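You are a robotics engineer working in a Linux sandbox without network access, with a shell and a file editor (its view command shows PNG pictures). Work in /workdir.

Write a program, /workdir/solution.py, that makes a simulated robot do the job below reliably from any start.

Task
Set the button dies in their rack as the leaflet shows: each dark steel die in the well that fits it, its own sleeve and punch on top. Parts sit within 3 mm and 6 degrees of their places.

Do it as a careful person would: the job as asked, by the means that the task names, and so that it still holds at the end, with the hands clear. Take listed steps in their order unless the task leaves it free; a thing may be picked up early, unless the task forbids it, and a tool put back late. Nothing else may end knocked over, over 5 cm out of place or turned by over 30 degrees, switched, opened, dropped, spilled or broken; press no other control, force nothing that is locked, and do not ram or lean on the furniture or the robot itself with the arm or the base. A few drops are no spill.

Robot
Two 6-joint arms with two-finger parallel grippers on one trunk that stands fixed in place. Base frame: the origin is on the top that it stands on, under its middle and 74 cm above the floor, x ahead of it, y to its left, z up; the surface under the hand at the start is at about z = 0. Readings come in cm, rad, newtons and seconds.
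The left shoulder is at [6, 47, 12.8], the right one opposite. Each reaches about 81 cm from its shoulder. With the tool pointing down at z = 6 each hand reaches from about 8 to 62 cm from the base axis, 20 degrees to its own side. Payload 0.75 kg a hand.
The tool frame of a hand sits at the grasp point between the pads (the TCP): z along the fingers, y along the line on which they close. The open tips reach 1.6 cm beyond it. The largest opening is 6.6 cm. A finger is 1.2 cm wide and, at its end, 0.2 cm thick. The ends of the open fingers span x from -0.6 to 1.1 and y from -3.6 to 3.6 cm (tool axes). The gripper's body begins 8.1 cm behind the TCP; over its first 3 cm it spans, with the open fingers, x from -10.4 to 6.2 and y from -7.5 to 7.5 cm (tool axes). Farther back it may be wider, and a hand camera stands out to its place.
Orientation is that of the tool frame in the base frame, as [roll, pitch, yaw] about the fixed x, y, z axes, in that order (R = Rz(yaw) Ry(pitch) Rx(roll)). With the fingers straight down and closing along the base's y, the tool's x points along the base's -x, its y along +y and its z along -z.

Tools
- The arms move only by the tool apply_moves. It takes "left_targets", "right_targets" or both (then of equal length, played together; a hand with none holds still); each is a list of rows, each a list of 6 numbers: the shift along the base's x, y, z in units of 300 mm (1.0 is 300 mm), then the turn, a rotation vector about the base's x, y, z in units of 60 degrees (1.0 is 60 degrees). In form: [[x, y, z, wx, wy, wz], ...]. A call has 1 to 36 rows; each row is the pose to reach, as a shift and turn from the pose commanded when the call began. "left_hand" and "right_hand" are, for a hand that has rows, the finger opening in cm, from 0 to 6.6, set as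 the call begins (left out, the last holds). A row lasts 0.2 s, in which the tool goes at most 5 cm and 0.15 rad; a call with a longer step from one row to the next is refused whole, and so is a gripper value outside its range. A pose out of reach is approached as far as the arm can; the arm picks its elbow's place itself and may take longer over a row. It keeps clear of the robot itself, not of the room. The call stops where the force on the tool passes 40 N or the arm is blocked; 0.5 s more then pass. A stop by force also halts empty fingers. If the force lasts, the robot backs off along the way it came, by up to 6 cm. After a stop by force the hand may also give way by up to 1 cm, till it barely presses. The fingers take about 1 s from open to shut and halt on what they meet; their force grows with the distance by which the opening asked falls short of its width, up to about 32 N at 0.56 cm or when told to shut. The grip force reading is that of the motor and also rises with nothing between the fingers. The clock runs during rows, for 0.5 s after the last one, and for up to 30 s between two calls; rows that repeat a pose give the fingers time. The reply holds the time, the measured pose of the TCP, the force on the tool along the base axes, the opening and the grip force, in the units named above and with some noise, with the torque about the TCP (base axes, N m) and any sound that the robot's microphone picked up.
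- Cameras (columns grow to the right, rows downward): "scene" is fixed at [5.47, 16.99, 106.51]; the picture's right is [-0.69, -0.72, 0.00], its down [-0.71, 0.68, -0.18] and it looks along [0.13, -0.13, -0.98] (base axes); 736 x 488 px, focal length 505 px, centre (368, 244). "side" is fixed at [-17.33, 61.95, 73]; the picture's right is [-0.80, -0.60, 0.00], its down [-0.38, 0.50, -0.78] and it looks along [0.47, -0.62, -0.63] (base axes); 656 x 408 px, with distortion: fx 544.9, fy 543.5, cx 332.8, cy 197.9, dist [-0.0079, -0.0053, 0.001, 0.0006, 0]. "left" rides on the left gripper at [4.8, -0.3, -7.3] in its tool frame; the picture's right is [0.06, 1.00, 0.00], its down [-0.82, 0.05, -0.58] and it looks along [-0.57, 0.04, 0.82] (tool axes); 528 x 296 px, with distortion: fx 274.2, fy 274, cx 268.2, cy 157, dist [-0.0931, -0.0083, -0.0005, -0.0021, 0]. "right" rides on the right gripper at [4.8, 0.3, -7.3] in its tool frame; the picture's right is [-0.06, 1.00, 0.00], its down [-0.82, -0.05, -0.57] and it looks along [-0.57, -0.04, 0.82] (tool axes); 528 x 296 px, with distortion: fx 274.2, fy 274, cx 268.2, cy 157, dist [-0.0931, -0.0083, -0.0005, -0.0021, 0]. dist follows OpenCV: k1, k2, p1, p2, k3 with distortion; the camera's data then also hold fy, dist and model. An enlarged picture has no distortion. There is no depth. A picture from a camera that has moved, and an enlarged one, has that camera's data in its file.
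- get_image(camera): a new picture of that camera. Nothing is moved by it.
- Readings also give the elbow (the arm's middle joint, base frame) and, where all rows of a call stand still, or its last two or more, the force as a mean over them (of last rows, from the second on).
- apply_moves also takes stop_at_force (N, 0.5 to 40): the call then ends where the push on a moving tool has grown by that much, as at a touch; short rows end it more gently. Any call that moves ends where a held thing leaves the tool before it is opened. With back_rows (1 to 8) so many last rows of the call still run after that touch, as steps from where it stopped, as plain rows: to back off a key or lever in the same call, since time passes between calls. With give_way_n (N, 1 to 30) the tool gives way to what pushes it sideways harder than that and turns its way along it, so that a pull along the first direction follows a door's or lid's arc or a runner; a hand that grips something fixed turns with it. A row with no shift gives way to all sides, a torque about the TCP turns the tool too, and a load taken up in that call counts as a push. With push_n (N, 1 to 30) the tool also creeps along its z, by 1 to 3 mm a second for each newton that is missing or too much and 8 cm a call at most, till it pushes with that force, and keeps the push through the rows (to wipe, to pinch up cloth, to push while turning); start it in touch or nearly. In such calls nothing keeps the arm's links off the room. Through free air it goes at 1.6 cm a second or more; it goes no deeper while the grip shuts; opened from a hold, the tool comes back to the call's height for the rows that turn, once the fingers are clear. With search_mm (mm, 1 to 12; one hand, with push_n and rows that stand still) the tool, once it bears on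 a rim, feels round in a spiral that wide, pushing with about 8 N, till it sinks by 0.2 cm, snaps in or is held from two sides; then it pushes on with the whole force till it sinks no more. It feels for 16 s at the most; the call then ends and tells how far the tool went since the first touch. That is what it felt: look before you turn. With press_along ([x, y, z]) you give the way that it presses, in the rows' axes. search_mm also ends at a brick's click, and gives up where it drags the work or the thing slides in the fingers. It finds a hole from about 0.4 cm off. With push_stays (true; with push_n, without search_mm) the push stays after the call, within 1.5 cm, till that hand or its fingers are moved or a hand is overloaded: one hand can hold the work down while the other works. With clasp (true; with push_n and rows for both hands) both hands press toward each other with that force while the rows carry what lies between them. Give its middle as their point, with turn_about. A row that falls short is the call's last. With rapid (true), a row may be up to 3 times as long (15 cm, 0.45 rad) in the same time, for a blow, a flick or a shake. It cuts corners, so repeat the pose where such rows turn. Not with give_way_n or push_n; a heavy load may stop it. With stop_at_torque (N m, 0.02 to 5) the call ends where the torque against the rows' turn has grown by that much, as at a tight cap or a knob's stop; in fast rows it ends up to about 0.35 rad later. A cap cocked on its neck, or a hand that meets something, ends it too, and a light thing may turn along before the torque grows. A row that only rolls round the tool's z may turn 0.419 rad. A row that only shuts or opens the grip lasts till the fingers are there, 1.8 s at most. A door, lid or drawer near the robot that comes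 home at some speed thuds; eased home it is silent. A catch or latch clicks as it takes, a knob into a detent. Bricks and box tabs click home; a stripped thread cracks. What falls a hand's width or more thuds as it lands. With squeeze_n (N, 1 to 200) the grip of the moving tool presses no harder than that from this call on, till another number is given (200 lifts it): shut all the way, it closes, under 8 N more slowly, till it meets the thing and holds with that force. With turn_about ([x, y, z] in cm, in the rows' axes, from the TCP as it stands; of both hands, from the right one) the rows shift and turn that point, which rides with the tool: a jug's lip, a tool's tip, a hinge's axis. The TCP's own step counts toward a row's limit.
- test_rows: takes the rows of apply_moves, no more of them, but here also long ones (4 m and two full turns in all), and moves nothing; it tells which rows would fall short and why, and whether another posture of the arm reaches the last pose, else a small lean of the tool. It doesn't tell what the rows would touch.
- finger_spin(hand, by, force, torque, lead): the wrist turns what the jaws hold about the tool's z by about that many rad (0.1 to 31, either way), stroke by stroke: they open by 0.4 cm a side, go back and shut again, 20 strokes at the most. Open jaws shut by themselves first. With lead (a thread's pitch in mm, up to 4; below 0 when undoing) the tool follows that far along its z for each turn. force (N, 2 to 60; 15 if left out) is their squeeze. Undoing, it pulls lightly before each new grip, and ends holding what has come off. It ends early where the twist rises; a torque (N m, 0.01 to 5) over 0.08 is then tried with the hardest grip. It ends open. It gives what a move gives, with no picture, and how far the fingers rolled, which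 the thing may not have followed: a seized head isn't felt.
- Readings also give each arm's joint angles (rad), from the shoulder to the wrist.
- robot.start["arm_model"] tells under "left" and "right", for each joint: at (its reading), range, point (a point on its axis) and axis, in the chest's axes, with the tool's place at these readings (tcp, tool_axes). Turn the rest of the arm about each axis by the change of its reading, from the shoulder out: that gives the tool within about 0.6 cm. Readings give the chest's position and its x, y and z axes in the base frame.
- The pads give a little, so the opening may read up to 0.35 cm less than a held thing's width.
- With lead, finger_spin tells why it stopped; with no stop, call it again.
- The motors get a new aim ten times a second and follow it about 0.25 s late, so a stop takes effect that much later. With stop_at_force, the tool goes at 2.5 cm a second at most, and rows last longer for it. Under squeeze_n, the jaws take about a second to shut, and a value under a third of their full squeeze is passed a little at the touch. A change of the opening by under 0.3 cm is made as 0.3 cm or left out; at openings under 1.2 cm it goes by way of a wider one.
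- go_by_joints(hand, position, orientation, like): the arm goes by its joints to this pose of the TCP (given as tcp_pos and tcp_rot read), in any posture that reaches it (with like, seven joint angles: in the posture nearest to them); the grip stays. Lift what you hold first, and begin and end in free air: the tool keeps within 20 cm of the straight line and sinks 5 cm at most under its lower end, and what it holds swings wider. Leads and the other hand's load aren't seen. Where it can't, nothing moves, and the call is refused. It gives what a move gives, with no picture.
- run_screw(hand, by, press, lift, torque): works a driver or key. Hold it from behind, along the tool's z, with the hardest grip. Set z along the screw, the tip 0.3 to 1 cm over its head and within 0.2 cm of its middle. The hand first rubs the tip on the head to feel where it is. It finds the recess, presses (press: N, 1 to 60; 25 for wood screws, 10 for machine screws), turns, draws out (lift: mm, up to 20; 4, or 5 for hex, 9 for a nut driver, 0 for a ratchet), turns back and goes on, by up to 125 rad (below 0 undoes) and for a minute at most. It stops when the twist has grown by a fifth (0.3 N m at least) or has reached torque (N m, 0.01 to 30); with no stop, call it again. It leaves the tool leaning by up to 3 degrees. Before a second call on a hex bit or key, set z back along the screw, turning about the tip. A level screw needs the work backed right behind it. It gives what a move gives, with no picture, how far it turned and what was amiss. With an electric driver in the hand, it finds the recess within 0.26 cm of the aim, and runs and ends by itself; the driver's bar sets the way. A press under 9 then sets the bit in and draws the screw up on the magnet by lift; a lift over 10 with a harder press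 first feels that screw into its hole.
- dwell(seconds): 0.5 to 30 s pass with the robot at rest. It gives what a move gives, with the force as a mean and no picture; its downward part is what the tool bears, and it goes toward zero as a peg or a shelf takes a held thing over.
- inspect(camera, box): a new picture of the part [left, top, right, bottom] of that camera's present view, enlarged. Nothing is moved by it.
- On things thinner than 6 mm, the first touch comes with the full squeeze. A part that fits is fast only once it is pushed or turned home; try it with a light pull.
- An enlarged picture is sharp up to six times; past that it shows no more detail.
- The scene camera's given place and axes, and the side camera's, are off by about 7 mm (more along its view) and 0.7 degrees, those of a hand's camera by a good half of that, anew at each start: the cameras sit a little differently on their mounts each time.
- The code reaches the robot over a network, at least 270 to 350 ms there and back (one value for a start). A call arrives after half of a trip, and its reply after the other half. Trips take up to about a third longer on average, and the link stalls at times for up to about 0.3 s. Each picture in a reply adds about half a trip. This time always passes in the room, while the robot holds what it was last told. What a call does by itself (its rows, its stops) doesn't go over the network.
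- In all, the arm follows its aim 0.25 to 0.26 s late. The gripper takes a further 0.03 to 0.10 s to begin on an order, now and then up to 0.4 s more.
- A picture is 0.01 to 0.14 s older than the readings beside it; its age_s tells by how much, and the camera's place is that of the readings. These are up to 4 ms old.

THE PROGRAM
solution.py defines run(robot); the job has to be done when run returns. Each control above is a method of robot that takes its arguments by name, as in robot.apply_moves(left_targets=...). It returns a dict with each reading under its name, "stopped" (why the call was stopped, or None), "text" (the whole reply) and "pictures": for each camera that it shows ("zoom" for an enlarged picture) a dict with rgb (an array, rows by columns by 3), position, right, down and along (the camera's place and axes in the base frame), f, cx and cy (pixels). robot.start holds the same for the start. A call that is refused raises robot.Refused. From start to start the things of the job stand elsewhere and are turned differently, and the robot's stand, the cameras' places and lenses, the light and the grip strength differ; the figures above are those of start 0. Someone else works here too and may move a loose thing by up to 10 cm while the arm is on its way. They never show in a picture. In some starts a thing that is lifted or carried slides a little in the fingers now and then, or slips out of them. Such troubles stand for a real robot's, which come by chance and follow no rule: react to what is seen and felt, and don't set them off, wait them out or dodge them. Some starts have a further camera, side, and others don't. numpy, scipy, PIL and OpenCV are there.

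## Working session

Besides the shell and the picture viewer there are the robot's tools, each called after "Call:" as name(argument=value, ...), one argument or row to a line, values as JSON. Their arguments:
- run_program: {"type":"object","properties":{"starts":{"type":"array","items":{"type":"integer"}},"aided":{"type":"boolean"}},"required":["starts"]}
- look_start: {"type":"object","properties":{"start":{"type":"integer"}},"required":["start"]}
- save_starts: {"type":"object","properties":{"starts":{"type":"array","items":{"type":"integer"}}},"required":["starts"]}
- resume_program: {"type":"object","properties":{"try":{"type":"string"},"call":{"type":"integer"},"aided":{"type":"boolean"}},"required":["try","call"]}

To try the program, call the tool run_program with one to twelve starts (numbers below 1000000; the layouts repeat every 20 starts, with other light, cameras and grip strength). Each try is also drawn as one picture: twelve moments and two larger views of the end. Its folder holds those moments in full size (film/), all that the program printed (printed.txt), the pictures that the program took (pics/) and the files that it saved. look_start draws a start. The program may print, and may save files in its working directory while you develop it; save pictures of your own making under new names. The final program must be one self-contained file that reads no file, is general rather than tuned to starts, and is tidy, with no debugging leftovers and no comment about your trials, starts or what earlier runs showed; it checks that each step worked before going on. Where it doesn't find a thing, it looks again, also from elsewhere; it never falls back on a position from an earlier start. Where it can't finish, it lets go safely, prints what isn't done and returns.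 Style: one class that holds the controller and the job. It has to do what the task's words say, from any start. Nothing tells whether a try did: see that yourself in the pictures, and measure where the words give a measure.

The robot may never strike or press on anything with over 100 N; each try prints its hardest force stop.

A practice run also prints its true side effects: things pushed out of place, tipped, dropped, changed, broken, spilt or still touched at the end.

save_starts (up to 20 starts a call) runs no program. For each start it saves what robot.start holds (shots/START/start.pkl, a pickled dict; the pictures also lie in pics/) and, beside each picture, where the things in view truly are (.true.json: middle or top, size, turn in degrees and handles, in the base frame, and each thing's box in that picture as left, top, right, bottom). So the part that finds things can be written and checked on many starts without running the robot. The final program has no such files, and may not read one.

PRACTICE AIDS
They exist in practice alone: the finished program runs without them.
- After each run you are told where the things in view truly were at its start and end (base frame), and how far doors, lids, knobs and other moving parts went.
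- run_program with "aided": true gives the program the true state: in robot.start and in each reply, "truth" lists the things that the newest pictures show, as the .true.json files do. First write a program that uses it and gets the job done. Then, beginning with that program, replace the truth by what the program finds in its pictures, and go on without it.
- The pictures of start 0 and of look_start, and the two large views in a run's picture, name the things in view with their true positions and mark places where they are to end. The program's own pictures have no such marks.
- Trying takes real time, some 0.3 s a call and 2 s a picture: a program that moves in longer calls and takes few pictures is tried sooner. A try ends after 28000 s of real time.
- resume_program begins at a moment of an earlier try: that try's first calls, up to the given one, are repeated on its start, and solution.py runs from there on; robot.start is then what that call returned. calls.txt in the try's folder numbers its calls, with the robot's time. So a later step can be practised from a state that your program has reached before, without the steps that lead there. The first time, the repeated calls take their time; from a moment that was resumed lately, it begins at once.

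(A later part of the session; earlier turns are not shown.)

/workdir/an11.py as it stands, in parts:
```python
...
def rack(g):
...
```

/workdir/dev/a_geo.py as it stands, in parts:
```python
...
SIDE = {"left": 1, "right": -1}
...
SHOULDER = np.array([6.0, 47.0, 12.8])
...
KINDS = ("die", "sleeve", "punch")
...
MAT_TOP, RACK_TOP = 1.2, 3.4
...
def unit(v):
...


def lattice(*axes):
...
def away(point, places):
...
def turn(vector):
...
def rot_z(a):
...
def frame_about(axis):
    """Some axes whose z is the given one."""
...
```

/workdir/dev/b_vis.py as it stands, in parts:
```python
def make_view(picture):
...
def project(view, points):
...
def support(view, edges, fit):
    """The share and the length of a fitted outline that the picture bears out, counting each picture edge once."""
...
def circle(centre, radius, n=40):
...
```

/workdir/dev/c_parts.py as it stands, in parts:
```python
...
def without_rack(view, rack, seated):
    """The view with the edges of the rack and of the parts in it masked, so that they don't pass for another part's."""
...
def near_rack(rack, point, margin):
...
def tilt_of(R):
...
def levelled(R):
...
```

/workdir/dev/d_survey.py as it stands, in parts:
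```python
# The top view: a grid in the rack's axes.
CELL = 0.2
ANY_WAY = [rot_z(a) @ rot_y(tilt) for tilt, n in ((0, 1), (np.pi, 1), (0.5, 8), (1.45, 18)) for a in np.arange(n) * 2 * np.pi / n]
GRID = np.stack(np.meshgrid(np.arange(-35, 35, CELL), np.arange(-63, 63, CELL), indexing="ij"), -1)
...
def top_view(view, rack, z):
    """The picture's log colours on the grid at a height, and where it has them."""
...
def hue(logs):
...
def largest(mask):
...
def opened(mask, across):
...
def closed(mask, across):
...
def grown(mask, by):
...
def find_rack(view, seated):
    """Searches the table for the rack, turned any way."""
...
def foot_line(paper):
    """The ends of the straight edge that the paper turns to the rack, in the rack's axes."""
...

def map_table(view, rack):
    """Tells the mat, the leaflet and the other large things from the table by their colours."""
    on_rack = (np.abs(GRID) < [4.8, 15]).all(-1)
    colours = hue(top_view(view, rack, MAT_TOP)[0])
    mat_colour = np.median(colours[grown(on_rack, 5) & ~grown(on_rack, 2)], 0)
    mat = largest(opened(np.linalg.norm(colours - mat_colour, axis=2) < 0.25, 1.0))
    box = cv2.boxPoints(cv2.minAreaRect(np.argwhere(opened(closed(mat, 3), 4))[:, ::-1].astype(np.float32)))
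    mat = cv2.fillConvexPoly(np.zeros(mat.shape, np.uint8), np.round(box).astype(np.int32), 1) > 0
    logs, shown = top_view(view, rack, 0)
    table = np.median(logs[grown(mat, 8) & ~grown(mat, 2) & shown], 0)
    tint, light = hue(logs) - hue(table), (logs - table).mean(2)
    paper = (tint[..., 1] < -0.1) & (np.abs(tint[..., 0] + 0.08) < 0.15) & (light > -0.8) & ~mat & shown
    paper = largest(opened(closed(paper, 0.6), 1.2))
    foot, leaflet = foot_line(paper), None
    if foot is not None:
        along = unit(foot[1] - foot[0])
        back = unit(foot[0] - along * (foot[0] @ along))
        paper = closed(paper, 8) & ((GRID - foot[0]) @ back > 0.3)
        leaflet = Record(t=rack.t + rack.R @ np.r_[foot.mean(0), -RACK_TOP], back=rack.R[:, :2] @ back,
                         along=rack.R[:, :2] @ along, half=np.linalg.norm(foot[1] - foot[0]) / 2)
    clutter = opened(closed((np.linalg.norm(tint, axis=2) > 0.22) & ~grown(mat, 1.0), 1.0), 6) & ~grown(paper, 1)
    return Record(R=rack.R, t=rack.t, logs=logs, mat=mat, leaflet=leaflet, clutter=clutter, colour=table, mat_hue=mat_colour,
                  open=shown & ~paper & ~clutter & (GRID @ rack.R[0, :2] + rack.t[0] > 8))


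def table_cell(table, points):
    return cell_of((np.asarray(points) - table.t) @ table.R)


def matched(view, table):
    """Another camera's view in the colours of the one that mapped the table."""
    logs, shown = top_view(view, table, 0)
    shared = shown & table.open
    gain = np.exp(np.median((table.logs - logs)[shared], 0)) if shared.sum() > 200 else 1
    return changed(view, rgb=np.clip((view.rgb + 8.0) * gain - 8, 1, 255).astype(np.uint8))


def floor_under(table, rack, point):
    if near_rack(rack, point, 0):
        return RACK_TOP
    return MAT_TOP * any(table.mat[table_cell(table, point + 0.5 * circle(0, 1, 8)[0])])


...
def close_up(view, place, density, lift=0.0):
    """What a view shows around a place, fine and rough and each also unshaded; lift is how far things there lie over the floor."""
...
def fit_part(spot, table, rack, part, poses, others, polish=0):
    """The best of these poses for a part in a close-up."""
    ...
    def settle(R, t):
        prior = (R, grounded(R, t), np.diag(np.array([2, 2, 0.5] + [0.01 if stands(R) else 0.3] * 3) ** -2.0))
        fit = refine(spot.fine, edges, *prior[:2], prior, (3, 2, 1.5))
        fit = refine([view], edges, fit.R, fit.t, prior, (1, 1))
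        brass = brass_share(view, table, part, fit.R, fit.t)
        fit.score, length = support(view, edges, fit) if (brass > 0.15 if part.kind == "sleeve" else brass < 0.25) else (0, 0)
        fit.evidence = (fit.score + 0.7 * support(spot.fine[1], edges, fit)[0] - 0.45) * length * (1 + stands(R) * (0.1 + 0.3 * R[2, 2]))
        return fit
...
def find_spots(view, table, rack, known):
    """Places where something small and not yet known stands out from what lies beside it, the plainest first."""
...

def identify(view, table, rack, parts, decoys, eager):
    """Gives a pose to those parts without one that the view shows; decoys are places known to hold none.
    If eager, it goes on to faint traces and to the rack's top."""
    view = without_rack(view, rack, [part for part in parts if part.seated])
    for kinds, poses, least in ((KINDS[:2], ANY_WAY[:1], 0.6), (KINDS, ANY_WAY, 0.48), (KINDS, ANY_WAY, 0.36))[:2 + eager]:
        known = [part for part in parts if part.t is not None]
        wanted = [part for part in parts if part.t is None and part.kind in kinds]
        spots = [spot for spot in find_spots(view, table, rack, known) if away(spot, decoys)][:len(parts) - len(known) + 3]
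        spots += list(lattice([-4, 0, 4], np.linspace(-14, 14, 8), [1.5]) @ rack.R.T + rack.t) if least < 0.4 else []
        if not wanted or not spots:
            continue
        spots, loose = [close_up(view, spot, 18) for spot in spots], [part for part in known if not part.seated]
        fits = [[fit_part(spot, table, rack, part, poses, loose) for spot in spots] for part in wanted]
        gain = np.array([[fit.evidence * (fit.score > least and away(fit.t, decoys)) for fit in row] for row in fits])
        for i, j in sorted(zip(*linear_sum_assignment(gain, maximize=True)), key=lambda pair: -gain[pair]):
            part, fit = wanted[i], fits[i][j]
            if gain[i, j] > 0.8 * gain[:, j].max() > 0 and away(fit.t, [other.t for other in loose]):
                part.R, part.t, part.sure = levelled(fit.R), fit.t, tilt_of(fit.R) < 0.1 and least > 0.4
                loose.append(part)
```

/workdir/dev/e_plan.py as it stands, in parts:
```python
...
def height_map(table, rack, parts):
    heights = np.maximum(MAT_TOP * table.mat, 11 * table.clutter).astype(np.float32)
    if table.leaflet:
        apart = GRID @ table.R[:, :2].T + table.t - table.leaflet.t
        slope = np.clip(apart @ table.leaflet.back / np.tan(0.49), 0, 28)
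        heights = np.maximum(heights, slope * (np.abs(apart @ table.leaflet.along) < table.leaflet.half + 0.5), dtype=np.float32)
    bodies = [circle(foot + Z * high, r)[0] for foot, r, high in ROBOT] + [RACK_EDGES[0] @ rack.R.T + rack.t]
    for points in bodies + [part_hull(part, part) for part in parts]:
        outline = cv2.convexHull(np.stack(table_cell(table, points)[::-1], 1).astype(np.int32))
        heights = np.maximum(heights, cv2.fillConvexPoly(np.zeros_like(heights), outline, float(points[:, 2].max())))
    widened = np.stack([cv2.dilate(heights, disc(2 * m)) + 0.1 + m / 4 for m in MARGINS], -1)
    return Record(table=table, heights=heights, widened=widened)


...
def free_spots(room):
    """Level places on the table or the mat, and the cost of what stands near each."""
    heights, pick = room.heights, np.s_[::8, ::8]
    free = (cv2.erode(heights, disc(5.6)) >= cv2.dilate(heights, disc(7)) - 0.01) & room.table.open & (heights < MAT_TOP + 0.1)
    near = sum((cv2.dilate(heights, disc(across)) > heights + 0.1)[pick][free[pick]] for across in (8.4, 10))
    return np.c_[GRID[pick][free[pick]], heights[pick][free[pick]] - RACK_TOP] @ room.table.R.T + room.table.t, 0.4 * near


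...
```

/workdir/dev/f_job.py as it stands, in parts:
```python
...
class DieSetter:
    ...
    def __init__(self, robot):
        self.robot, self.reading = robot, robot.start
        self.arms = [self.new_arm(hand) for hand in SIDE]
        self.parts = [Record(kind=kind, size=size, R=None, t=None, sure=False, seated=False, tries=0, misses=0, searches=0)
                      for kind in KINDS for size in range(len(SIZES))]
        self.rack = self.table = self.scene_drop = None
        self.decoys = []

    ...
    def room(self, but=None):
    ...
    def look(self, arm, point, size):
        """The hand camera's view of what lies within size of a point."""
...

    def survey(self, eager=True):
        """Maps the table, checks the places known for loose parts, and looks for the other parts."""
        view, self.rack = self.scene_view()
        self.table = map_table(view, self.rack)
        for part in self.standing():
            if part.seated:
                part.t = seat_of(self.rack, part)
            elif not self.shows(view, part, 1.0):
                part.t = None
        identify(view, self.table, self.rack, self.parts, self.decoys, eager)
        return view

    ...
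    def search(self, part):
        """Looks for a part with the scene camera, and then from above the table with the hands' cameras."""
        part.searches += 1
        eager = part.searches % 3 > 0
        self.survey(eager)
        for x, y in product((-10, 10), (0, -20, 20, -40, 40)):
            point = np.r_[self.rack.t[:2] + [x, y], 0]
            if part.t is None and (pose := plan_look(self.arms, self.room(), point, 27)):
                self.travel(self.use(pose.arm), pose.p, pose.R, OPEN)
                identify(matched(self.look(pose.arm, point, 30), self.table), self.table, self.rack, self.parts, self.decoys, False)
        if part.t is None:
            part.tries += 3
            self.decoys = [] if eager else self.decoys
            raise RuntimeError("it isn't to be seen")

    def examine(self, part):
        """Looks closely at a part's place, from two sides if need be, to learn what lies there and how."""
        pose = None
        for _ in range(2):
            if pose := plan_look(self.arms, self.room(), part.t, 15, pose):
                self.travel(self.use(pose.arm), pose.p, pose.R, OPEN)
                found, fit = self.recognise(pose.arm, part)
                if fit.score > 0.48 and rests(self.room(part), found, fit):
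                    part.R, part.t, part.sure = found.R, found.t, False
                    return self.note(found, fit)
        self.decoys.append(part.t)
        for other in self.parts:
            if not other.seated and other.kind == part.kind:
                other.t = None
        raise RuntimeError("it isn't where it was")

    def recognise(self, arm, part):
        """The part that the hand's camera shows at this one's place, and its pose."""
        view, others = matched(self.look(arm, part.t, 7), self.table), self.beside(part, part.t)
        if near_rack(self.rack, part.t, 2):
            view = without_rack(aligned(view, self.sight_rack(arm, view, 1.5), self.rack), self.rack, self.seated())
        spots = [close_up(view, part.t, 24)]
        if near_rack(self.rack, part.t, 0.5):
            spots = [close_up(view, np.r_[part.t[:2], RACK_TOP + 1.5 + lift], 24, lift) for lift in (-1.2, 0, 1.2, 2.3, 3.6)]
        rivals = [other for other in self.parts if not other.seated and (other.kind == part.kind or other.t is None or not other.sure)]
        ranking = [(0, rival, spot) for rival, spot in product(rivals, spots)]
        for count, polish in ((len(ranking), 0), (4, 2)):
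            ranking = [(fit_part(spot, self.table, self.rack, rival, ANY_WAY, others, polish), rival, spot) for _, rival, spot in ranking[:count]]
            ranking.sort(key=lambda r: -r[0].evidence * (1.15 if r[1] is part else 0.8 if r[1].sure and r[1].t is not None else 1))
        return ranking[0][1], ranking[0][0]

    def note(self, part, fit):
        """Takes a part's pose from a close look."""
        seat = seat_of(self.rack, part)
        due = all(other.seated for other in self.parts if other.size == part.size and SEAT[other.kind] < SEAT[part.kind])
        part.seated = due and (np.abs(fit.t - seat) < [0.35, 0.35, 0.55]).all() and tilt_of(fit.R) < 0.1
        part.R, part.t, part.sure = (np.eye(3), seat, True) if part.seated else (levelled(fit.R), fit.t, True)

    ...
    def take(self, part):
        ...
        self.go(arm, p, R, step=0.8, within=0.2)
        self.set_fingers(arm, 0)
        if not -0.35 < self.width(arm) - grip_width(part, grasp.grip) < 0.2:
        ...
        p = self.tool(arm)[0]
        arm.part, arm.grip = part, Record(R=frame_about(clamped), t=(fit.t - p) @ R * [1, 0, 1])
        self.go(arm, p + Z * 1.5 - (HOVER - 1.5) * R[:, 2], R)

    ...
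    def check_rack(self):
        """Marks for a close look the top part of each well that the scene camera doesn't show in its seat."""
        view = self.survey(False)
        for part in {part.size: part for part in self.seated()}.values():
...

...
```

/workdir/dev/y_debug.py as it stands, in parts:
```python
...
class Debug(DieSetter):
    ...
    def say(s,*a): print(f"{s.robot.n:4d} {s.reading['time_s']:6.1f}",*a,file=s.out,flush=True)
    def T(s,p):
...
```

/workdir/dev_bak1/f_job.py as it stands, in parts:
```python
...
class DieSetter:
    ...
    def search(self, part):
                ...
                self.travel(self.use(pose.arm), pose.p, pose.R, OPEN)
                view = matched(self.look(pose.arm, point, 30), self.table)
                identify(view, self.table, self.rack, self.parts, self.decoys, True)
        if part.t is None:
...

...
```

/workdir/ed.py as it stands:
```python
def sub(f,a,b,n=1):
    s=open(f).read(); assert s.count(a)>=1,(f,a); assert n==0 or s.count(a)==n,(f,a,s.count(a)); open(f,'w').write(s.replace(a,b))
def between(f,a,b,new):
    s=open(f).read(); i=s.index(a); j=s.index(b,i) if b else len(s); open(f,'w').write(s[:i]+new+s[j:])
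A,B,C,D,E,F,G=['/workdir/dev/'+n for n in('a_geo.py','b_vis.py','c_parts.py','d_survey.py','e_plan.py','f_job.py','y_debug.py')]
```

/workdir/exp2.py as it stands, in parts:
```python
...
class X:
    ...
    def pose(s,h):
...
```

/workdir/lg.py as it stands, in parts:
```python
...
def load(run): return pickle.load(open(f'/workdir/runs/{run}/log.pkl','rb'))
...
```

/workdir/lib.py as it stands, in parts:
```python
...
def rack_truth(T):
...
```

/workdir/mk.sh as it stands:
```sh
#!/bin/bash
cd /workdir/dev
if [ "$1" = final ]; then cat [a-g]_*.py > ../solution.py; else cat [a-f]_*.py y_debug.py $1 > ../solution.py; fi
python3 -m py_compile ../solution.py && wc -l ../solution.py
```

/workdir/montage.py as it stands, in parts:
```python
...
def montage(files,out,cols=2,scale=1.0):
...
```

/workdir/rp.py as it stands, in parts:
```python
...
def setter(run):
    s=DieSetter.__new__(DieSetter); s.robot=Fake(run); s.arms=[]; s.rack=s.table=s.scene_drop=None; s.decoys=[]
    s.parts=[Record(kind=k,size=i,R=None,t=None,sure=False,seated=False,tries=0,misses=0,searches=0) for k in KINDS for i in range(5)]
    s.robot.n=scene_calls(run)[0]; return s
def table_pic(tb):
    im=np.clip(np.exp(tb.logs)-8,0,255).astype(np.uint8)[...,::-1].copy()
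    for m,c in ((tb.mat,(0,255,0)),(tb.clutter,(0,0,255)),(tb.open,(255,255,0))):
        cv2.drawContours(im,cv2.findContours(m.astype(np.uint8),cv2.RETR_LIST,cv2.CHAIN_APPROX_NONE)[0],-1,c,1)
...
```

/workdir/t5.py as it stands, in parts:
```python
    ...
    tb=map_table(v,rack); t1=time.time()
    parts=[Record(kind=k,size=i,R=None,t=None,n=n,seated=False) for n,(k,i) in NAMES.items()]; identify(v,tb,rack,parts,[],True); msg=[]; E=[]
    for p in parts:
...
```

View /workdir/view/a.png

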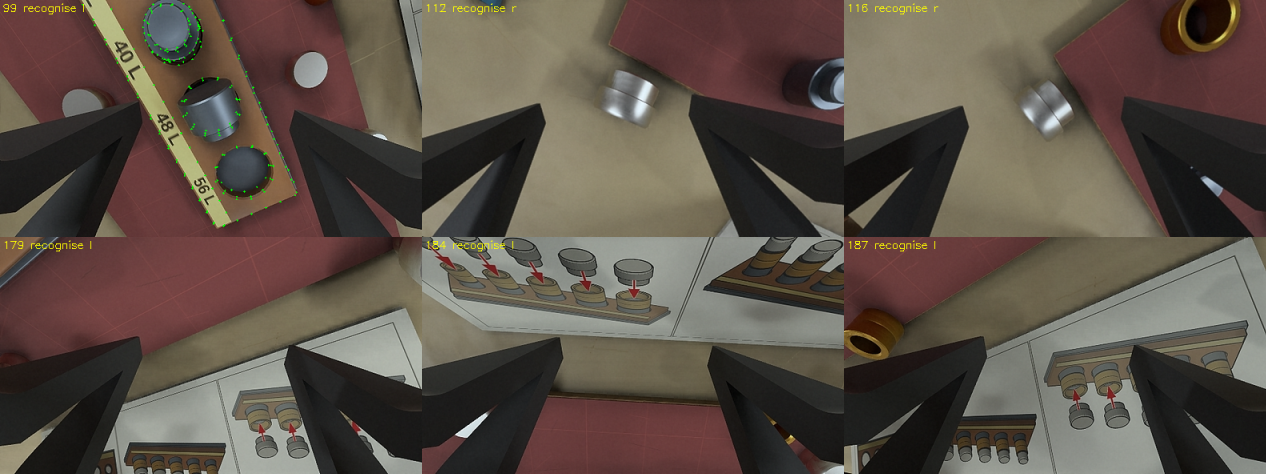

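```bash
cd /workdir; python3 - <<'EOF'
from ed import *
between(D,"def map_table","def table_cell",'''def map_table(view, rack):
    """Tells the mat, the leaflet and the other large things from the table by their colours, and gives each its heights."""
    on_rack = (np.abs(GRID) < [4.8, 15]).all(-1)
    logs, shown = top_view(view, rack, MAT_TOP)
    mat_hue = np.median(hue(logs)[grown(on_rack, 5) & ~grown(on_rack, 2)], 0)
    like_mat = np.linalg.norm(hue(logs) - mat_hue, axis=2) < 0.25
    mat = opened(closed(largest(opened(like_mat & shown, 1.0)), 3), 4)
    box = cv2.boxPoints(cv2.minAreaRect(np.argwhere(mat)[:, ::-1].astype(np.float32)))
    mat = cv2.fillConvexPoly(np.zeros(mat.shape, np.uint8), np.round(box).astype(np.int32), 1) > 0
    logs, shown = top_view(view, rack, 0)
    table = np.median(logs[grown(mat, 8) & ~grown(mat, 2) & shown], 0)
    tint, light = hue(logs) - hue(table), (logs - table).mean(2)
    paper = (tint[..., 1] < -0.1) & (np.abs(tint[..., 0] + 0.08) < 0.15) & (light > -0.8) & ~mat & shown
    paper = largest(opened(closed(paper, 0.6), 1.2))
    foot, leaflet = foot_line(paper), np.zeros(mat.shape, np.float32)
    if foot is not None:
        along = unit(foot[1] - foot[0])
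        behind = (GRID - foot[0]) @ unit(foot[0] - along * (foot[0] @ along))
        paper = closed(paper, 8) & (behind > 0.3)
        abreast = np.abs((GRID - foot.mean(0)) @ along) < np.linalg.norm(foot[1] - foot[0]) / 2 + 0.5
        leaflet += np.clip(behind / np.tan(LEAFLET_LEAN), 0, 28) * abreast
    clutter = (np.linalg.norm(tint, axis=2) > 0.22) & ~grown(mat, 1.0) & (shown | ~like_mat)
    clutter = opened(closed(clutter, 1.0), 6) & ~grown(paper, 1)
    return Record(R=rack.R, t=rack.t, logs=logs, shown=shown, mat=mat, leaflet=leaflet, clutter=clutter, colour=table, mat_hue=mat_hue,
                  open=~paper & ~clutter & (GRID @ rack.R[0, :2] + rack.t[0] > 8))


''')
sub(D,"CELL = 0.2\n","CELL, LEAFLET_LEAN = 0.2, 0.49\n")
sub(D,"shared = shown & table.open","shared = shown & table.shown & table.open")
sub(D,"def floor_under",'''def behind_leaflet(table, eye, point):
    ray = point + np.outer(np.arange(0, 40, 0.5), unit(eye - point))
    return (table.leaflet[table_cell(table, ray)] > ray[:, 2]).any()


def floor_under''')
sub(D,'''        fit.score, length = support(view, edges, fit) if (brass > 0.15 if part.kind == "sleeve" else brass < 0.25) else (0, 0)
''','''        possible = (brass > 0.15 if part.kind == "sleeve" else brass < 0.25) and not behind_leaflet(table, view.eye, fit.t)
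        fit.score, length = support(view, edges, fit) if possible else (0, 0)
''')
between(D,"def identify",None,'''def identify(view, table, rack, parts, decoys, bars, on_rack):
    """Gives a pose to those parts without one that the view shows: first to standing dies and sleeves, then to any that
    pass the bars in turn. Decoys are places known to hold none; on_rack adds the rack's top to the search."""
    view = without_rack(view, rack, [part for part in parts if part.seated])
    for kinds, poses, least in [(KINDS[:2], ANY_WAY[:1], 0.6)] + [(KINDS, ANY_WAY, bar) for bar in bars]:
        known = [part for part in parts if part.t is not None]
        wanted = [part for part in parts if part.t is None and part.kind in kinds]
        spots = [spot for spot in find_spots(view, table, rack, known) if away(spot, decoys)][:len(parts) - len(known) + 3]
        if on_rack and kinds == KINDS:
            spots += list(lattice([-4, 0, 4], np.linspace(-14, 14, 8), [1.5]) @ rack.R.T + rack.t)
        if not wanted or not spots:
            continue
        spots, loose = [close_up(view, spot, 18) for spot in spots], [part for part in known if not part.seated]
        fits = [[fit_part(spot, table, rack, part, poses, loose) for spot in spots] for part in wanted]
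        gain = np.array([[fit.evidence * (fit.score > least and away(fit.t, decoys)) for fit in row] for row in fits])
        for i, j in sorted(zip(*linear_sum_assignment(gain, maximize=True)), key=lambda pair: -gain[pair]):
            part, fit = wanted[i], fits[i][j]
            if gain[i, j] > 0.8 * gain[:, j].max() > 0 and away(fit.t, [other.t for other in loose]):
                part.R, part.t = levelled(fit.R), fit.t
                part.sure = tilt_of(fit.R) < 0.1 and fit.score > 0.55 and not near_rack(rack, fit.t, 0.5)
                loose.append(part)
''')
between(E,"    heights = np.maximum(MAT_TOP * table.mat","    bodies = [circle(foot","    heights = np.max([MAT_TOP * table.mat, 11 * table.clutter, table.leaflet], 0).astype(np.float32)\n")
sub(E,"& room.table.open & (heights","& room.table.open & room.table.shown & (heights")
sub(F,"    def survey(self, eager=True):","    def survey(self, bars=(0.48, 0.36)):")
sub(F,"self.parts, self.decoys, eager)","self.parts, self.decoys, bars, any(part.handled for part in self.parts))")
sub(F,"        self.survey(eager)\n","        self.survey((0.48, 0.36)[:1 + eager])\n")
sub(F,"""                identify(matched(self.look(pose.arm, point, 30), self.table), self.table, self.rack, self.parts, self.decoys, False)""",
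"""                view = matched(self.look(pose.arm, point, 30), self.table)
                identify(view, self.table, self.rack, self.parts, self.decoys, [0.55], False)""")
sub(F,"view = self.survey(False)","view = self.survey(())")
sub(F,"sure=False, seated=False, tries=0","sure=False, handled=False, seated=False, tries=0")
sub(F,"        arm.part, arm.grip = part, Record(R=frame_about(clamped)","        part.handled, arm.part, arm.grip = True, part, Record(R=frame_about(clamped)")
sub(F,"""                    part.R, part.t, part.sure = found.R, found.t, False
""","""                    part.t = None
""")
between(F,"        rivals = [other for other","    def note(self",'''        rivals = [other for other in self.parts if other is part or other.t is None or not (other.sure or part.handled)]
        ranking = [(None, rival, spot) for rival, spot in product(rivals, spots)]
        for count, polish in ((len(ranking), 0), (4, 2)):
            ranking = [(fit_part(spot, self.table, self.rack, rival, ANY_WAY, others, polish), rival, spot) for _, rival, spot in ranking[:count]]
            ranking.sort(key=lambda r: -r[0].evidence * (1.25 if r[1] is part else r[0].score > 0.57 or not polish))
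        return ranking[0][1], ranking[0][0]

''')
sub(G,"""eager=True):
        v=super().survey(eager); s.say('  survey',eager,""","""bars=(0.48,0.36)):
        v=super().survey(bars); s.say('  survey',len(bars),""")
sub('rp.py',"searches=0)","searches=0,handled=False)")
sub('rp.py',"(tb.open,(255,255,0))","(tb.open&tb.shown,(255,255,0)),(tb.leaflet>0,(255,0,255))")
sub('t5.py',"parts,[],True)","parts,[],(.48,.36),False)")
EOF
./mk.sh; grep -n "STEP small die" runs/018_start113/trace.txt | sed -n 1,30p | cut -c1-120 | tail -12; grep -A3 "slipped" runs/018_start113/trace.txt | grep -c . ; grep -A1 "survey" runs/018_start113/trace.txt | cut -c1-130
```

```text
1509 ../solution.py
84:  96  161.6 STEP small die 1 [ 40.2  -31.5    2.97] 0 true[ 41.  -33.2   2.9]/0 real 308
87: 102  173.7 STEP small die 2 [ 40.2  -31.5    2.97] 0 true[ 40.8 -33.3   6.8]/0 real 320
91: 108  184.9 STEP small die 3 None None true[ 38.  -11.4   5.1]/0 real 332
94: 118  192.6 STEP small die 4 [62.6   7.9   1.76] 84 true[ 38.  -11.4   5.1]/0 real 353
96: 118  192.6 STEP small die 5 None None true[ 38.  -11.4   5.1]/0 real 354
98: 127  192.6 STEP small die 6 [37.36 -9.75  5.12] 0 true[ 38.  -11.4   5.1]/0 real 415
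102: 129  243.1 STEP small die 7 [37.3  -9.71  5.23] 0 true[ 38.  -11.4   5.1]/0 real 475
105: 135  266.2 STEP small die 8 [37.3  -9.71  5.23] 0 true[ 38.  -11.4   8.7]/1 real 502
118: 146  285.4 STEP small die 9 [34.95  1.56  4.9 ] 0 true[35.6 -0.2  7.2]/0 real 534
133: 159  304.8 STEP small die 10 [34.93  1.52  4.85] 0 true[35.6 -0.2  7. ]/0 real 565
138: 166  317.8 STEP small die 11 [24.89 -9.06  2.85] 0 true[ 25.7 -10.9   2.9]/0 real 589
141: 172  326.1 STEP small die 12 [24.89 -9.06  2.85] 0 true[ 25.7 -11.    6.6]/0 real 598
14
  11    8.1   survey True [34.3  -5.34  3.4 ] missing [] seated 0
  11    8.1 STEP tiny die 2 [45.48 -3.11  2.89] 0 true[46.1 -4.7  2.9]/0 real 140
--
 118  192.6   survey True [34.31 -5.31  3.4 ] missing [] seated 1
 118  192.6 STEP small die 4 [62.6   7.9   1.76] 84 true[ 38.  -11.4   5.1]/0 real 353
--
 127  192.6   survey True [34.32 -5.31  3.4 ] missing [] seated 1
 127  192.6 STEP small die 6 [37.36 -9.75  5.12] 0 true[ 38.  -11.4   5.1]/0 real 415
--
 208  379.3   survey True [34.32 -5.29  3.4 ] missing [] seated 2
 208  379.3 STEP giant die 4 [62.48  6.97  2.5 ] 87 true[ 34.1 -19.1   5.1]/0 real 668
--
 217  379.3   survey True [34.32 -5.29  3.4 ] missing [] seated 2
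 217  379.3 STEP giant die 6 [ 33.5  -17.41   5.31] 0 true[ 34.1 -19.1   5.1]/0 real 734
--
 285  560.7   survey True [34.33 -5.31  3.4 ] missing [] seated 3
 285  560.7 STEP large die 6 [30.5  -9.17  3.6 ] 0 true[ 31.5 -10.8   5.1]/0 real 928
--
 379  774.6   survey True [34.35 -5.33  3.4 ] missing [] seated 5
 379  774.6 STEP giant sleeve 6 [11.69  3.03  1.42] 0 true[12.3  1.2  1.2]/0 real 1208
--
 630 1243.9   survey False [34.33 -5.33  3.4 ] missing [] seated 15
```

Call:
save_starts(
  starts=[200,201,202,203,204,205,206,207,208,209,210,211,212,213,214,215,216,217,218,219],
)

```text
shots/200: start.pkl, pics/000_scene.true.json, pics/000_right.true.json, pics/000_left.true.json, pics/000_side.true.json
shots/201: start.pkl, pics/000_scene.true.json, pics/000_right.true.json, pics/000_left.true.json, pics/000_side.true.json
shots/202: start.pkl, pics/000_scene.true.json, pics/000_right.true.json, pics/000_left.true.json, pics/000_side.true.json
shots/203: start.pkl, pics/000_scene.true.json, pics/000_right.true.json, pics/000_left.true.json, pics/000_side.true.json
shots/204: start.pkl, pics/000_scene.true.json, pics/000_right.true.json, pics/000_left.true.json, pics/000_side.true.json
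shots/205: start.pkl, pics/000_scene.true.json, pics/000_right.true.json, pics/000_left.true.json, pics/000_side.true.json
shots/206: start.pkl, pics/000_scene.true.json, pics/000_right.true.json, pics/000_left.true.json, pics/000_side.true.json
shots/207: start.pkl, pics/000_scene.true.json, pics/000_right.true.json, pics/000_left.true.json, pics/000_side.true.json
shots/208: start.pkl, pics/000_scene.true.json, pics/000_right.true.json, pics/000_left.true.json, pics/000_side.true.json
shots/209: start.pkl, pics/000_scene.true.json, pics/000_right.true.json, pics/000_left.true.json, pics/000_side.true.json
shots/210: start.pkl, pics/000_scene.true.json, pics/000_right.true.json, pics/000_left.true.json, pics/000_side.true.json
shots/211: start.pkl, pics/000_scene.true.json, pics/000_right.true.json, pics/000_left.true.json, pics/000_side.true.json
shots/212: start.pkl, pics/000_scene.true.json, pics/000_right.true.json, pics/000_left.true.json, pics/000_side.true.json
shots/213: start.pkl, pics/000_scene.true.json, pics/000_right.true.json, pics/000_left.true.json, pics/000_side.true.json
shots/214: start.pkl, pics/000_scene.true.json, pics/000_right.true.json, pics/000_left.true.json, pics/000_side.true.json
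shots/215: start.pkl, pics/000_scene.true.json, pics/000_right.true.json, pics/000_left.true.json, pics/000_side.true.json
shots/216: start.pkl, pics/000_scene.true.json, pics/000_right.true.json, pics/000_left.true.json, pics/000_side.true.json
shots/217: start.pkl, pics/000_scene.true.json, pics/000_right.true.json, pics/000_left.true.json, pics/000_side.true.json
shots/218: start.pkl, pics/000_scene.true.json, pics/000_right.true.json, pics/000_left.true.json, pics/000_side.true.json
shots/219: start.pkl, pics/000_scene.true.json, pics/000_right.true.json, pics/000_left.true.json, pics/000_side.true.json
```

Call:
save_starts(
  starts=[220,221,222,223,224,225,226,227,228,229,230,231,232,233,234,235,236,237,238,239],
)

```text
shots/220: start.pkl, pics/000_scene.true.json, pics/000_right.true.json, pics/000_left.true.json, pics/000_side.true.json
shots/221: start.pkl, pics/000_scene.true.json, pics/000_right.true.json, pics/000_left.true.json, pics/000_side.true.json
shots/222: start.pkl, pics/000_scene.true.json, pics/000_right.true.json, pics/000_left.true.json, pics/000_side.true.json
shots/223: start.pkl, pics/000_scene.true.json, pics/000_right.true.json, pics/000_left.true.json, pics/000_side.true.json
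shots/224: start.pkl, pics/000_scene.true.json, pics/000_right.true.json, pics/000_left.true.json, pics/000_side.true.json
shots/225: start.pkl, pics/000_scene.true.json, pics/000_right.true.json, pics/000_left.true.json, pics/000_side.true.json
shots/226: start.pkl, pics/000_scene.true.json, pics/000_right.true.json, pics/000_left.true.json, pics/000_side.true.json
shots/227: start.pkl, pics/000_scene.true.json, pics/000_right.true.json, pics/000_left.true.json, pics/000_side.true.json
shots/228: start.pkl, pics/000_scene.true.json, pics/000_right.true.json, pics/000_left.true.json, pics/000_side.true.json
shots/229: start.pkl, pics/000_scene.true.json, pics/000_right.true.json, pics/000_left.true.json, pics/000_side.true.json
shots/230: start.pkl, pics/000_scene.true.json, pics/000_right.true.json, pics/000_left.true.json, pics/000_side.true.json
shots/231: start.pkl, pics/000_scene.true.json, pics/000_right.true.json, pics/000_left.true.json, pics/000_side.true.json
shots/232: start.pkl, pics/000_scene.true.json, pics/000_right.true.json, pics/000_left.true.json, pics/000_side.true.json
shots/233: start.pkl, pics/000_scene.true.json, pics/000_right.true.json, pics/000_left.true.json, pics/000_side.true.json
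shots/234: start.pkl, pics/000_scene.true.json, pics/000_right.true.json, pics/000_left.true.json, pics/000_side.true.json
shots/235: start.pkl, pics/000_scene.true.json, pics/000_right.true.json, pics/000_left.true.json, pics/000_side.true.json
shots/236: start.pkl, pics/000_scene.true.json, pics/000_right.true.json, pics/000_left.true.json, pics/000_side.true.json
shots/237: start.pkl, pics/000_scene.true.json, pics/000_right.true.json, pics/000_left.true.json, pics/000_side.true.json
shots/238: start.pkl, pics/000_scene.true.json, pics/000_right.true.json, pics/000_left.true.json, pics/000_side.true.json
shots/239: start.pkl, pics/000_scene.true.json, pics/000_right.true.json, pics/000_left.true.json, pics/000_side.true.json
```

Call:
save_starts(
  starts=[240,241,242,243,244,245,246,247,248,249,250,251,252,253,254,255,256,257,258,259],
)

```text
shots/240: start.pkl, pics/000_scene.true.json, pics/000_right.true.json, pics/000_left.true.json, pics/000_side.true.json
shots/241: start.pkl, pics/000_scene.true.json, pics/000_right.true.json, pics/000_left.true.json, pics/000_side.true.json
shots/242: start.pkl, pics/000_scene.true.json, pics/000_right.true.json, pics/000_left.true.json, pics/000_side.true.json
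shots/243: start.pkl, pics/000_scene.true.json, pics/000_right.true.json, pics/000_left.true.json, pics/000_side.true.json
shots/244: start.pkl, pics/000_scene.true.json, pics/000_right.true.json, pics/000_left.true.json, pics/000_side.true.json
shots/245: start.pkl, pics/000_scene.true.json, pics/000_right.true.json, pics/000_left.true.json, pics/000_side.true.json
shots/246: start.pkl, pics/000_scene.true.json, pics/000_right.true.json, pics/000_left.true.json, pics/000_side.true.json
shots/247: start.pkl, pics/000_scene.true.json, pics/000_right.true.json, pics/000_left.true.json, pics/000_side.true.json
shots/248: start.pkl, pics/000_scene.true.json, pics/000_right.true.json, pics/000_left.true.json, pics/000_side.true.json
shots/249: start.pkl, pics/000_scene.true.json, pics/000_right.true.json, pics/000_left.true.json, pics/000_side.true.json
shots/250: start.pkl, pics/000_scene.true.json, pics/000_right.true.json, pics/000_left.true.json, pics/000_side.true.json
shots/251: start.pkl, pics/000_scene.true.json, pics/000_right.true.json, pics/000_left.true.json, pics/000_side.true.json
shots/252: start.pkl, pics/000_scene.true.json, pics/000_right.true.json, pics/000_left.true.json, pics/000_side.true.json
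shots/253: start.pkl, pics/000_scene.true.json, pics/000_right.true.json, pics/000_left.true.json, pics/000_side.true.json
shots/254: start.pkl, pics/000_scene.true.json, pics/000_right.true.json, pics/000_left.true.json, pics/000_side.true.json
shots/255: start.pkl, pics/000_scene.true.json, pics/000_right.true.json, pics/000_left.true.json, pics/000_side.true.json
shots/256: start.pkl, pics/000_scene.true.json, pics/000_right.true.json, pics/000_left.true.json, pics/000_side.true.json
shots/257: start.pkl, pics/000_scene.true.json, pics/000_right.true.json, pics/000_left.true.json, pics/000_side.true.json
shots/258: start.pkl, pics/000_scene.true.json, pics/000_right.true.json, pics/000_left.true.json, pics/000_side.true.json
shots/259: start.pkl, pics/000_scene.true.json, pics/000_right.true.json, pics/000_left.true.json, pics/000_side.true.json
```

```bash
cd /workdir; grep -n "giant sleeve" runs/018_start113/trace.txt | cut -c1-150; grep -B6 -A1 "isn't where" runs/018_start113/trace.txt | tail -9 | cut -c1-170
cat > t25.py <<'EOF'
from rp import *
cv2.setNumThreads(1)
ims=[]
for n in eval(sys.argv[1]):
    S=pickle.load(open(f'shots/{n}/start.pkl','rb')); v=make_view(S['pictures']['scene']); T=pickle.load(open(f'cache/w{n%20}.pkl','rb'))[3]; c=rack_truth(T)
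    f=find_rack(v,[]); rack=Record(kind='rack',R=rot_z(np.arctan2(f.R[1,0],f.R[0,0])),t=np.r_[f.t[:2],RACK_TOP]); tb=map_table(v,rack)
    P=np.array([T[k]['centre'] for k in NAMES])+rack.t-c; uv=project(v,P); h,w=v.rgb.shape[:2]; m=np.minimum(uv,[w,h]-uv).min(1)*np.linalg.norm(rack.t-v.eye)/v.f
    cells=np.argwhere(tb.mat); ext=(np.r_[cells.min(0),cells.max(0)]*CELL+np.r_[GRID[0,0],GRID[0,0]])
    lf=np.argwhere(tb.leaflet>0); le=(np.r_[lf.min(0),lf.max(0)]*CELL+np.r_[GRID[0,0],GRID[0,0]])[[0,1,3]] if len(lf) else None
    bad=np.abs(ext-[-14,-36.3,12.3,36.3]).max()>1.6 or np.linalg.norm(rack.t-c)>3 or le is None or m.min()<2.5 or not tb.open[table_cell(tb,P)].all() or not tb.clutter[table_cell(tb,rack.t+[3.8,-44,0])]
    if bad or len(sys.argv)>2: print(n,'s%.2f'%f.score,rack.t-c,'mat',ext,'leaf',le,'margin %.1f'%m.min(),'closed',(~tb.open[table_cell(tb,P)]).sum(),flush=True)
    im=table_pic(tb); cv2.putText(im,str(n),(5,25),0,.9,(0,255,255),2); cv2.imwrite(f'view/tb{n}.png',im)
EOF
python3 t25.py "range(200,204)" 1
```

```text
266: 345  698.7 STEP giant sleeve 1 [28.11 22.72  2.61] 0 true[28.6 21.   2.4]/0 real 1104
269: 352  711.8 STEP giant sleeve 2 [28.11 22.72  2.61] 0 true[28.5 20.8  6.6]/0 real 1118
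274: 360  725.9 STEP giant sleeve 3 [15.33 -5.8   1.2 ] 0 true[15.8 -7.6  1.2]/0 real 1137
277: 364  741.5 STEP giant sleeve 4 [15.33 -5.8   1.2 ] 0 true[12.3  1.2  1.2]/0 real 1151
283: 368  757.1 STEP giant sleeve 5 None None true[12.3  1.2  1.2]/0 real 1182
286: 379  774.6 STEP giant sleeve 6 [11.69  3.03  1.42] 0 true[12.3  1.2  1.2]/0 real 1208
289: 385  797.4 STEP giant sleeve 7 [11.69  3.03  1.42] 0 true[12.7  1.3  4.9]/1 real 1226
301: 397  818.0   note giant sleeve s0.72 [ 34.85 -15.51   5.83] 0 [-0.03  0.02  0.03] SEATED true[ 35.6 -17.2   5.8]/0
--
 363  741.5   travel r [15.42 -5.46  6.3 ] err [-0.29 -0.14 -0.07] tilt 0
 364  741.5 STEP giant sleeve 4 [15.33 -5.8   1.2 ] 0 true[12.3  1.2  1.2]/0 real 1151
 365  744.8   travel r [15.67 -6.02  8.65] err [-0.12  0.01  0.17] tilt 17
 366  744.8   recognise tiny sleeve s0.00 e0.0 [15.33 -5.8   1.2 ] 0 true[45.6  3.2  2.4]/0
 367  757.1   travel r [17.79 -9.25  7.34] err [-0.06 -0.1  -0.25] tilt 17
 368  757.1   recognise tiny sleeve s0.00 e0.0 [15.33 -5.8   1.2 ] 0 true[45.6  3.2  2.4]/0
 368  757.1   !! RuntimeError("it isn't where it was") true[12.3  1.2  1.2]/0
 368  757.1 STEP giant sleeve 5 None None true[12.3  1.2  1.2]/0 real 1182
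200 s0.84 [ 0.44 -0.12  0.  ] mat [-13.2 -36.   12.6  35.8] leaf [ 16.8 -25.   11. ] margin 15.3 closed 1
201 s0.83 [1.05 1.71 0.  ] mat [-13.4 -35.8  12.6  36. ] leaf [ 16.8 -22.8  16.8] margin 18.5 closed 0
202 s0.83 [ 0.84 -0.75  0.  ] mat [-13.4 -35.6  12.2  35.4] leaf [17.6 -9.2 16.6] margin 16.7 closed 0
203 s0.84 [ 0.34 -0.16  0.  ] mat [-13.6 -35.4  12.2  35.4] leaf [ 16.6 -26.8  21.4] margin 16.6 closed 0
```

```bash
cd /workdir; sed -i 's/\[-14,-36.3,12.3,36.3\]/[-13.4,-35.7,12.3,35.7]/; s/ or not tb.open\[table_cell(tb,P)\].all()//' t25.py; (python3 t25.py "range(200,230)" > o0.txt 2>&1 &); python3 t25.py "range(230,260)" > o1.txt 2>&1; sleep 15; cat o0.txt o1.txt; python3 - <<'EOF'
import cv2
from montage import montage
montage([cv2.imread(f'/workdir/view/tb{n}.png') for n in range(200,260,2)],'/workdir/view/a.png',5,0.47)
EOF
```

```text
206 s0.75 [-0.4   0.47  0.  ] mat [-13.4 -29.4  12.6  25.4] leaf [ 16.4 -11.   21. ] margin 17.7 closed 1
207 s0.44 [1.52 0.68 0.  ] mat [-13.8  -7.2  12.8  36.6] leaf [ 15.2 -21.8  21.2] margin 10.9 closed 4
210 s0.69 [-0.03  0.25  0.  ] mat [-13.2 -35.8  12.4  32.2] leaf [ 16.8 -19.6  22.8] margin 11.5 closed 0
213 s0.72 [0.64 0.38 0.  ] mat [-13.4 -36.2  12.8  16.4] leaf [ 16.6 -21.6  21.2] margin 17.4 closed 2
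214 s0.63 [-0.63 -1.21  0.  ] mat [-13.4 -35.4  12.2  10.2] leaf [ 16.  -22.2  20.6] margin 17.1 closed 4
217 s0.83 [0.04 0.99 0.  ] mat [-13.4 -30.6  12.4  36.2] leaf [16.4 -4.6 22.4] margin 22.2 closed 0
218 s0.63 [-1.63 -1.3   0.  ] mat [-13.4 -16.4  12.4  27.2] leaf [ 15.2 -25.   17.6] margin 33.9 closed 5
219 s0.69 [0.88 1.17 0.  ] mat [-13.4 -22.   13.   35.8] leaf [ 14.6 -22.2  20.8] margin 15.6 closed 3
220 s0.81 [ 1.78 -1.35  0.  ] mat [-13.4 -32.8  12.6  35.8] leaf [ 12.8 -20.    8.2] margin 13.4 closed 0
225 s0.69 [0.17 0.07 0.  ] mat [-13.8 -36.4  12.8  31.4] leaf [ 16.4 -26.   16.4] margin 11.5 closed 0
233 s0.65 [ 1.33 -0.01  0.  ] mat [-13.4 -35.4  12.4  16.6] leaf [ 16.4 -20.8  10. ] margin 16.6 closed 2
234 s0.82 [-0.32  1.1   0.  ] mat [-13.6 -35.6  12.2  35.6] leaf [ 16.2 -19.8  11.6] margin 33.1 closed 0
236 s0.52 [0.57 0.55 0.  ] mat [-13.6  -8.6  12.4  35.8] leaf [ 16.2 -15.2  27.6] margin 14.1 closed 4
237 s0.86 [ 0.7  -0.67  0.  ] mat [-13.2 -36.   12.8  35.8] leaf [  6.  -63.  -12.6] margin 26.8 closed 0
240 s0.80 [ 0.29 -0.62  0.  ] mat [-13.4 -33.2  12.6  36.2] leaf [ 16.8 -20.8  21.6] margin 14.8 closed 0
243 s0.81 [0.26 0.64 0.  ] mat [-13.4 -36.   12.6  36. ] leaf [  3.4 -63.  -16.6] margin 13.9 closed 0
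245 s0.67 [ 1.28 -0.42  0.  ] mat [-15.  -41.4  24.8  24.2] leaf [-35.  -17.8   8.8] margin 8.3 closed 2
246 s0.54 [ 1.26 -0.39  0.  ] mat [-13.4 -36.2   4.2  14.4] leaf None margin 17.4 closed 5
248 s0.66 [0.65 1.17 0.  ] mat [-13.6 -36.2  12.6  18.2] leaf [ 16.6 -25.2  10.8] margin 11.1 closed 3
252 s0.86 [-0.64  0.72  0.  ] mat [-13.4 -35.8  12.6  36. ] leaf [-26.4 -63.  -35. ] margin 38.5 closed 0
256 s0.54 [ 1.45 -0.1   0.  ] mat [-13.4 -35.6  12.4   7.8] leaf [ 16.  -15.4  27.6] margin 13.1 closed 6
257 s0.67 [ 2.54 -1.18  0.  ] mat [ -9.4 -36.2  12.4  10.6] leaf [ 16.  -15.   27.2] margin 16.3 closed 4
```

View /workdir/view/a.png

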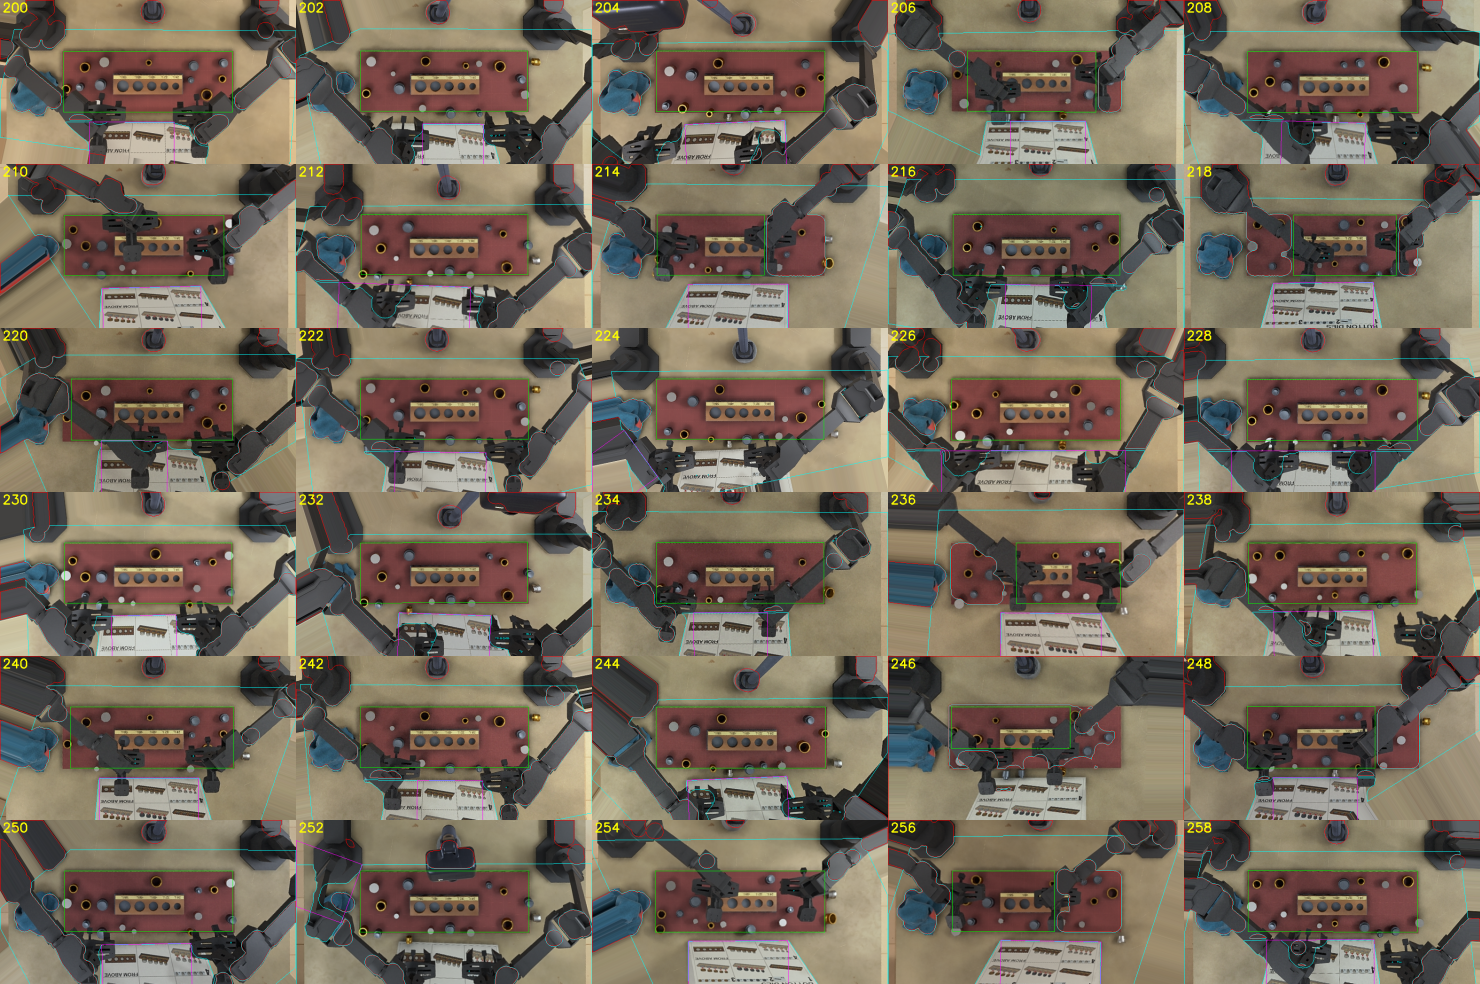

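```bash
cd /workdir; cat > t26.py <<'EOF'
from rp import *
cv2.setNumThreads(1)
rows=[]
for n in list(range(20))+list(range(200,260)):
    S=pickle.load(open(f'shots/{n}/start.pkl','rb')); v=make_view(S['pictures']['scene']); T=pickle.load(open(f'cache/w{n%20}.pkl','rb'))[3]; c=rack_truth(T)
    m=np.zeros(v.rgb.shape[:2],np.uint8)
    for h in SIDE:
        p=np.array(S[h+'_tcp_pos']); el=np.array(S[h+'_elbow']); pts=[SHOULDER*[1,SIDE[h],1],el,p+20*Z,p+9*Z,p]
        for a,b,r in zip(pts,pts[1:],(8,8,9,12)):
            for s in np.linspace(0,1,8): q=a+s*(b-a); cv2.circle(m,tuple(np.round(project(v,q)).astype(int).tolist()),int(r*v.f/((q-v.eye)@v.axes[2])),1,-1)
    v.mask=m>0; rack=Record(R=np.eye(3),t=c); logs,shown=top_view(v,rack,0); x,y=GRID[...,0],GRID[...,1]
    mat=(np.abs(x+.5)<14.5)&(np.abs(y)<38); table=np.median(logs[grown(mat,7)&~grown(mat,1)&shown],0); tint,light=hue(logs)-hue(table),(logs-table).mean(2)
    pp=shown&(x>20)&(np.abs(y)<16); tt=shown&(((x>15)&(y>30)&(y<50))|((np.abs(x)<12)&(y>42)&(y<55))|((x<-17)&(x>-22)&(np.abs(y)<30)&(np.abs(y)>8)))
    paper=(tint[...,1]<-0.1)&(np.abs(tint[...,0]+0.08)<0.15)&(light>-0.8)
    if pp.sum()>300: rows.append((n,paper[pp].mean(),paper[tt].mean(),*np.median(tint[pp],0),np.median(light[pp]),*np.percentile(tint[tt][:,1],[5,95]),*v.eye))
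A=np.array(rows); print(len(A)); print('n paper table tint0 tint1 light t5 t95 eye'); print(A[np.argsort(A[:,1])[:4]]); print(A[np.argsort(-A[:,2])[:4]]); print(np.percentile(A[:,1:],[0,5,50,95,100],axis=0))
montage([cv2.imread(f'/workdir/view/tb{n}.png') for n in range(201,260,2)],'/workdir/view/a.png',5,0.47)
EOF
python3 t26.py
```

```text
79
n paper table tint0 tint1 light t5 t95 eye
[[217.     0.73   0.03  -0.08  -0.16   0.34  -0.02   0.02   3.16 -14.2  141.44]
 [236.     0.75   0.1   -0.07  -0.16   0.26  -0.17   0.01  31.53 -22.08 108.53]
 [  7.     0.75   0.04  -0.09  -0.17   0.34  -0.07   0.01  -0.79  -8.5  102.71]
 [234.     0.76   0.    -0.07  -0.17   0.29  -0.03   0.02 -10.69  14.05 138.79]]
[[236.     0.75   0.1   -0.07  -0.16   0.26  -0.17   0.01  31.53 -22.08 108.53]
 [203.     0.84   0.08  -0.08  -0.17   0.29  -0.24   0.01   1.8    3.88 101.92]
 [  3.     0.93   0.08  -0.09  -0.18   0.38  -0.25   0.01  -3.43  -5.79 100.7 ]
 [247.     0.87   0.07  -0.11  -0.18   0.3   -0.23   0.01  -3.59  -9.91 101.8 ]]
[[  0.73   0.    -0.11  -0.19   0.26  -0.25  -0.01 -19.68 -32.34  96.43]
 [  0.77   0.    -0.1   -0.18   0.26  -0.19   0.   -13.11 -22.93  99.15]
 [  0.85   0.    -0.08  -0.17   0.32  -0.03   0.02   2.55  -0.79 104.48]
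 [  0.93   0.06  -0.07  -0.15   0.38  -0.01   0.03  51.45  24.03 141.4 ]
 [  0.96   0.1   -0.07  -0.13   0.42   0.01   0.04  71.05  48.78 143.38]]
```

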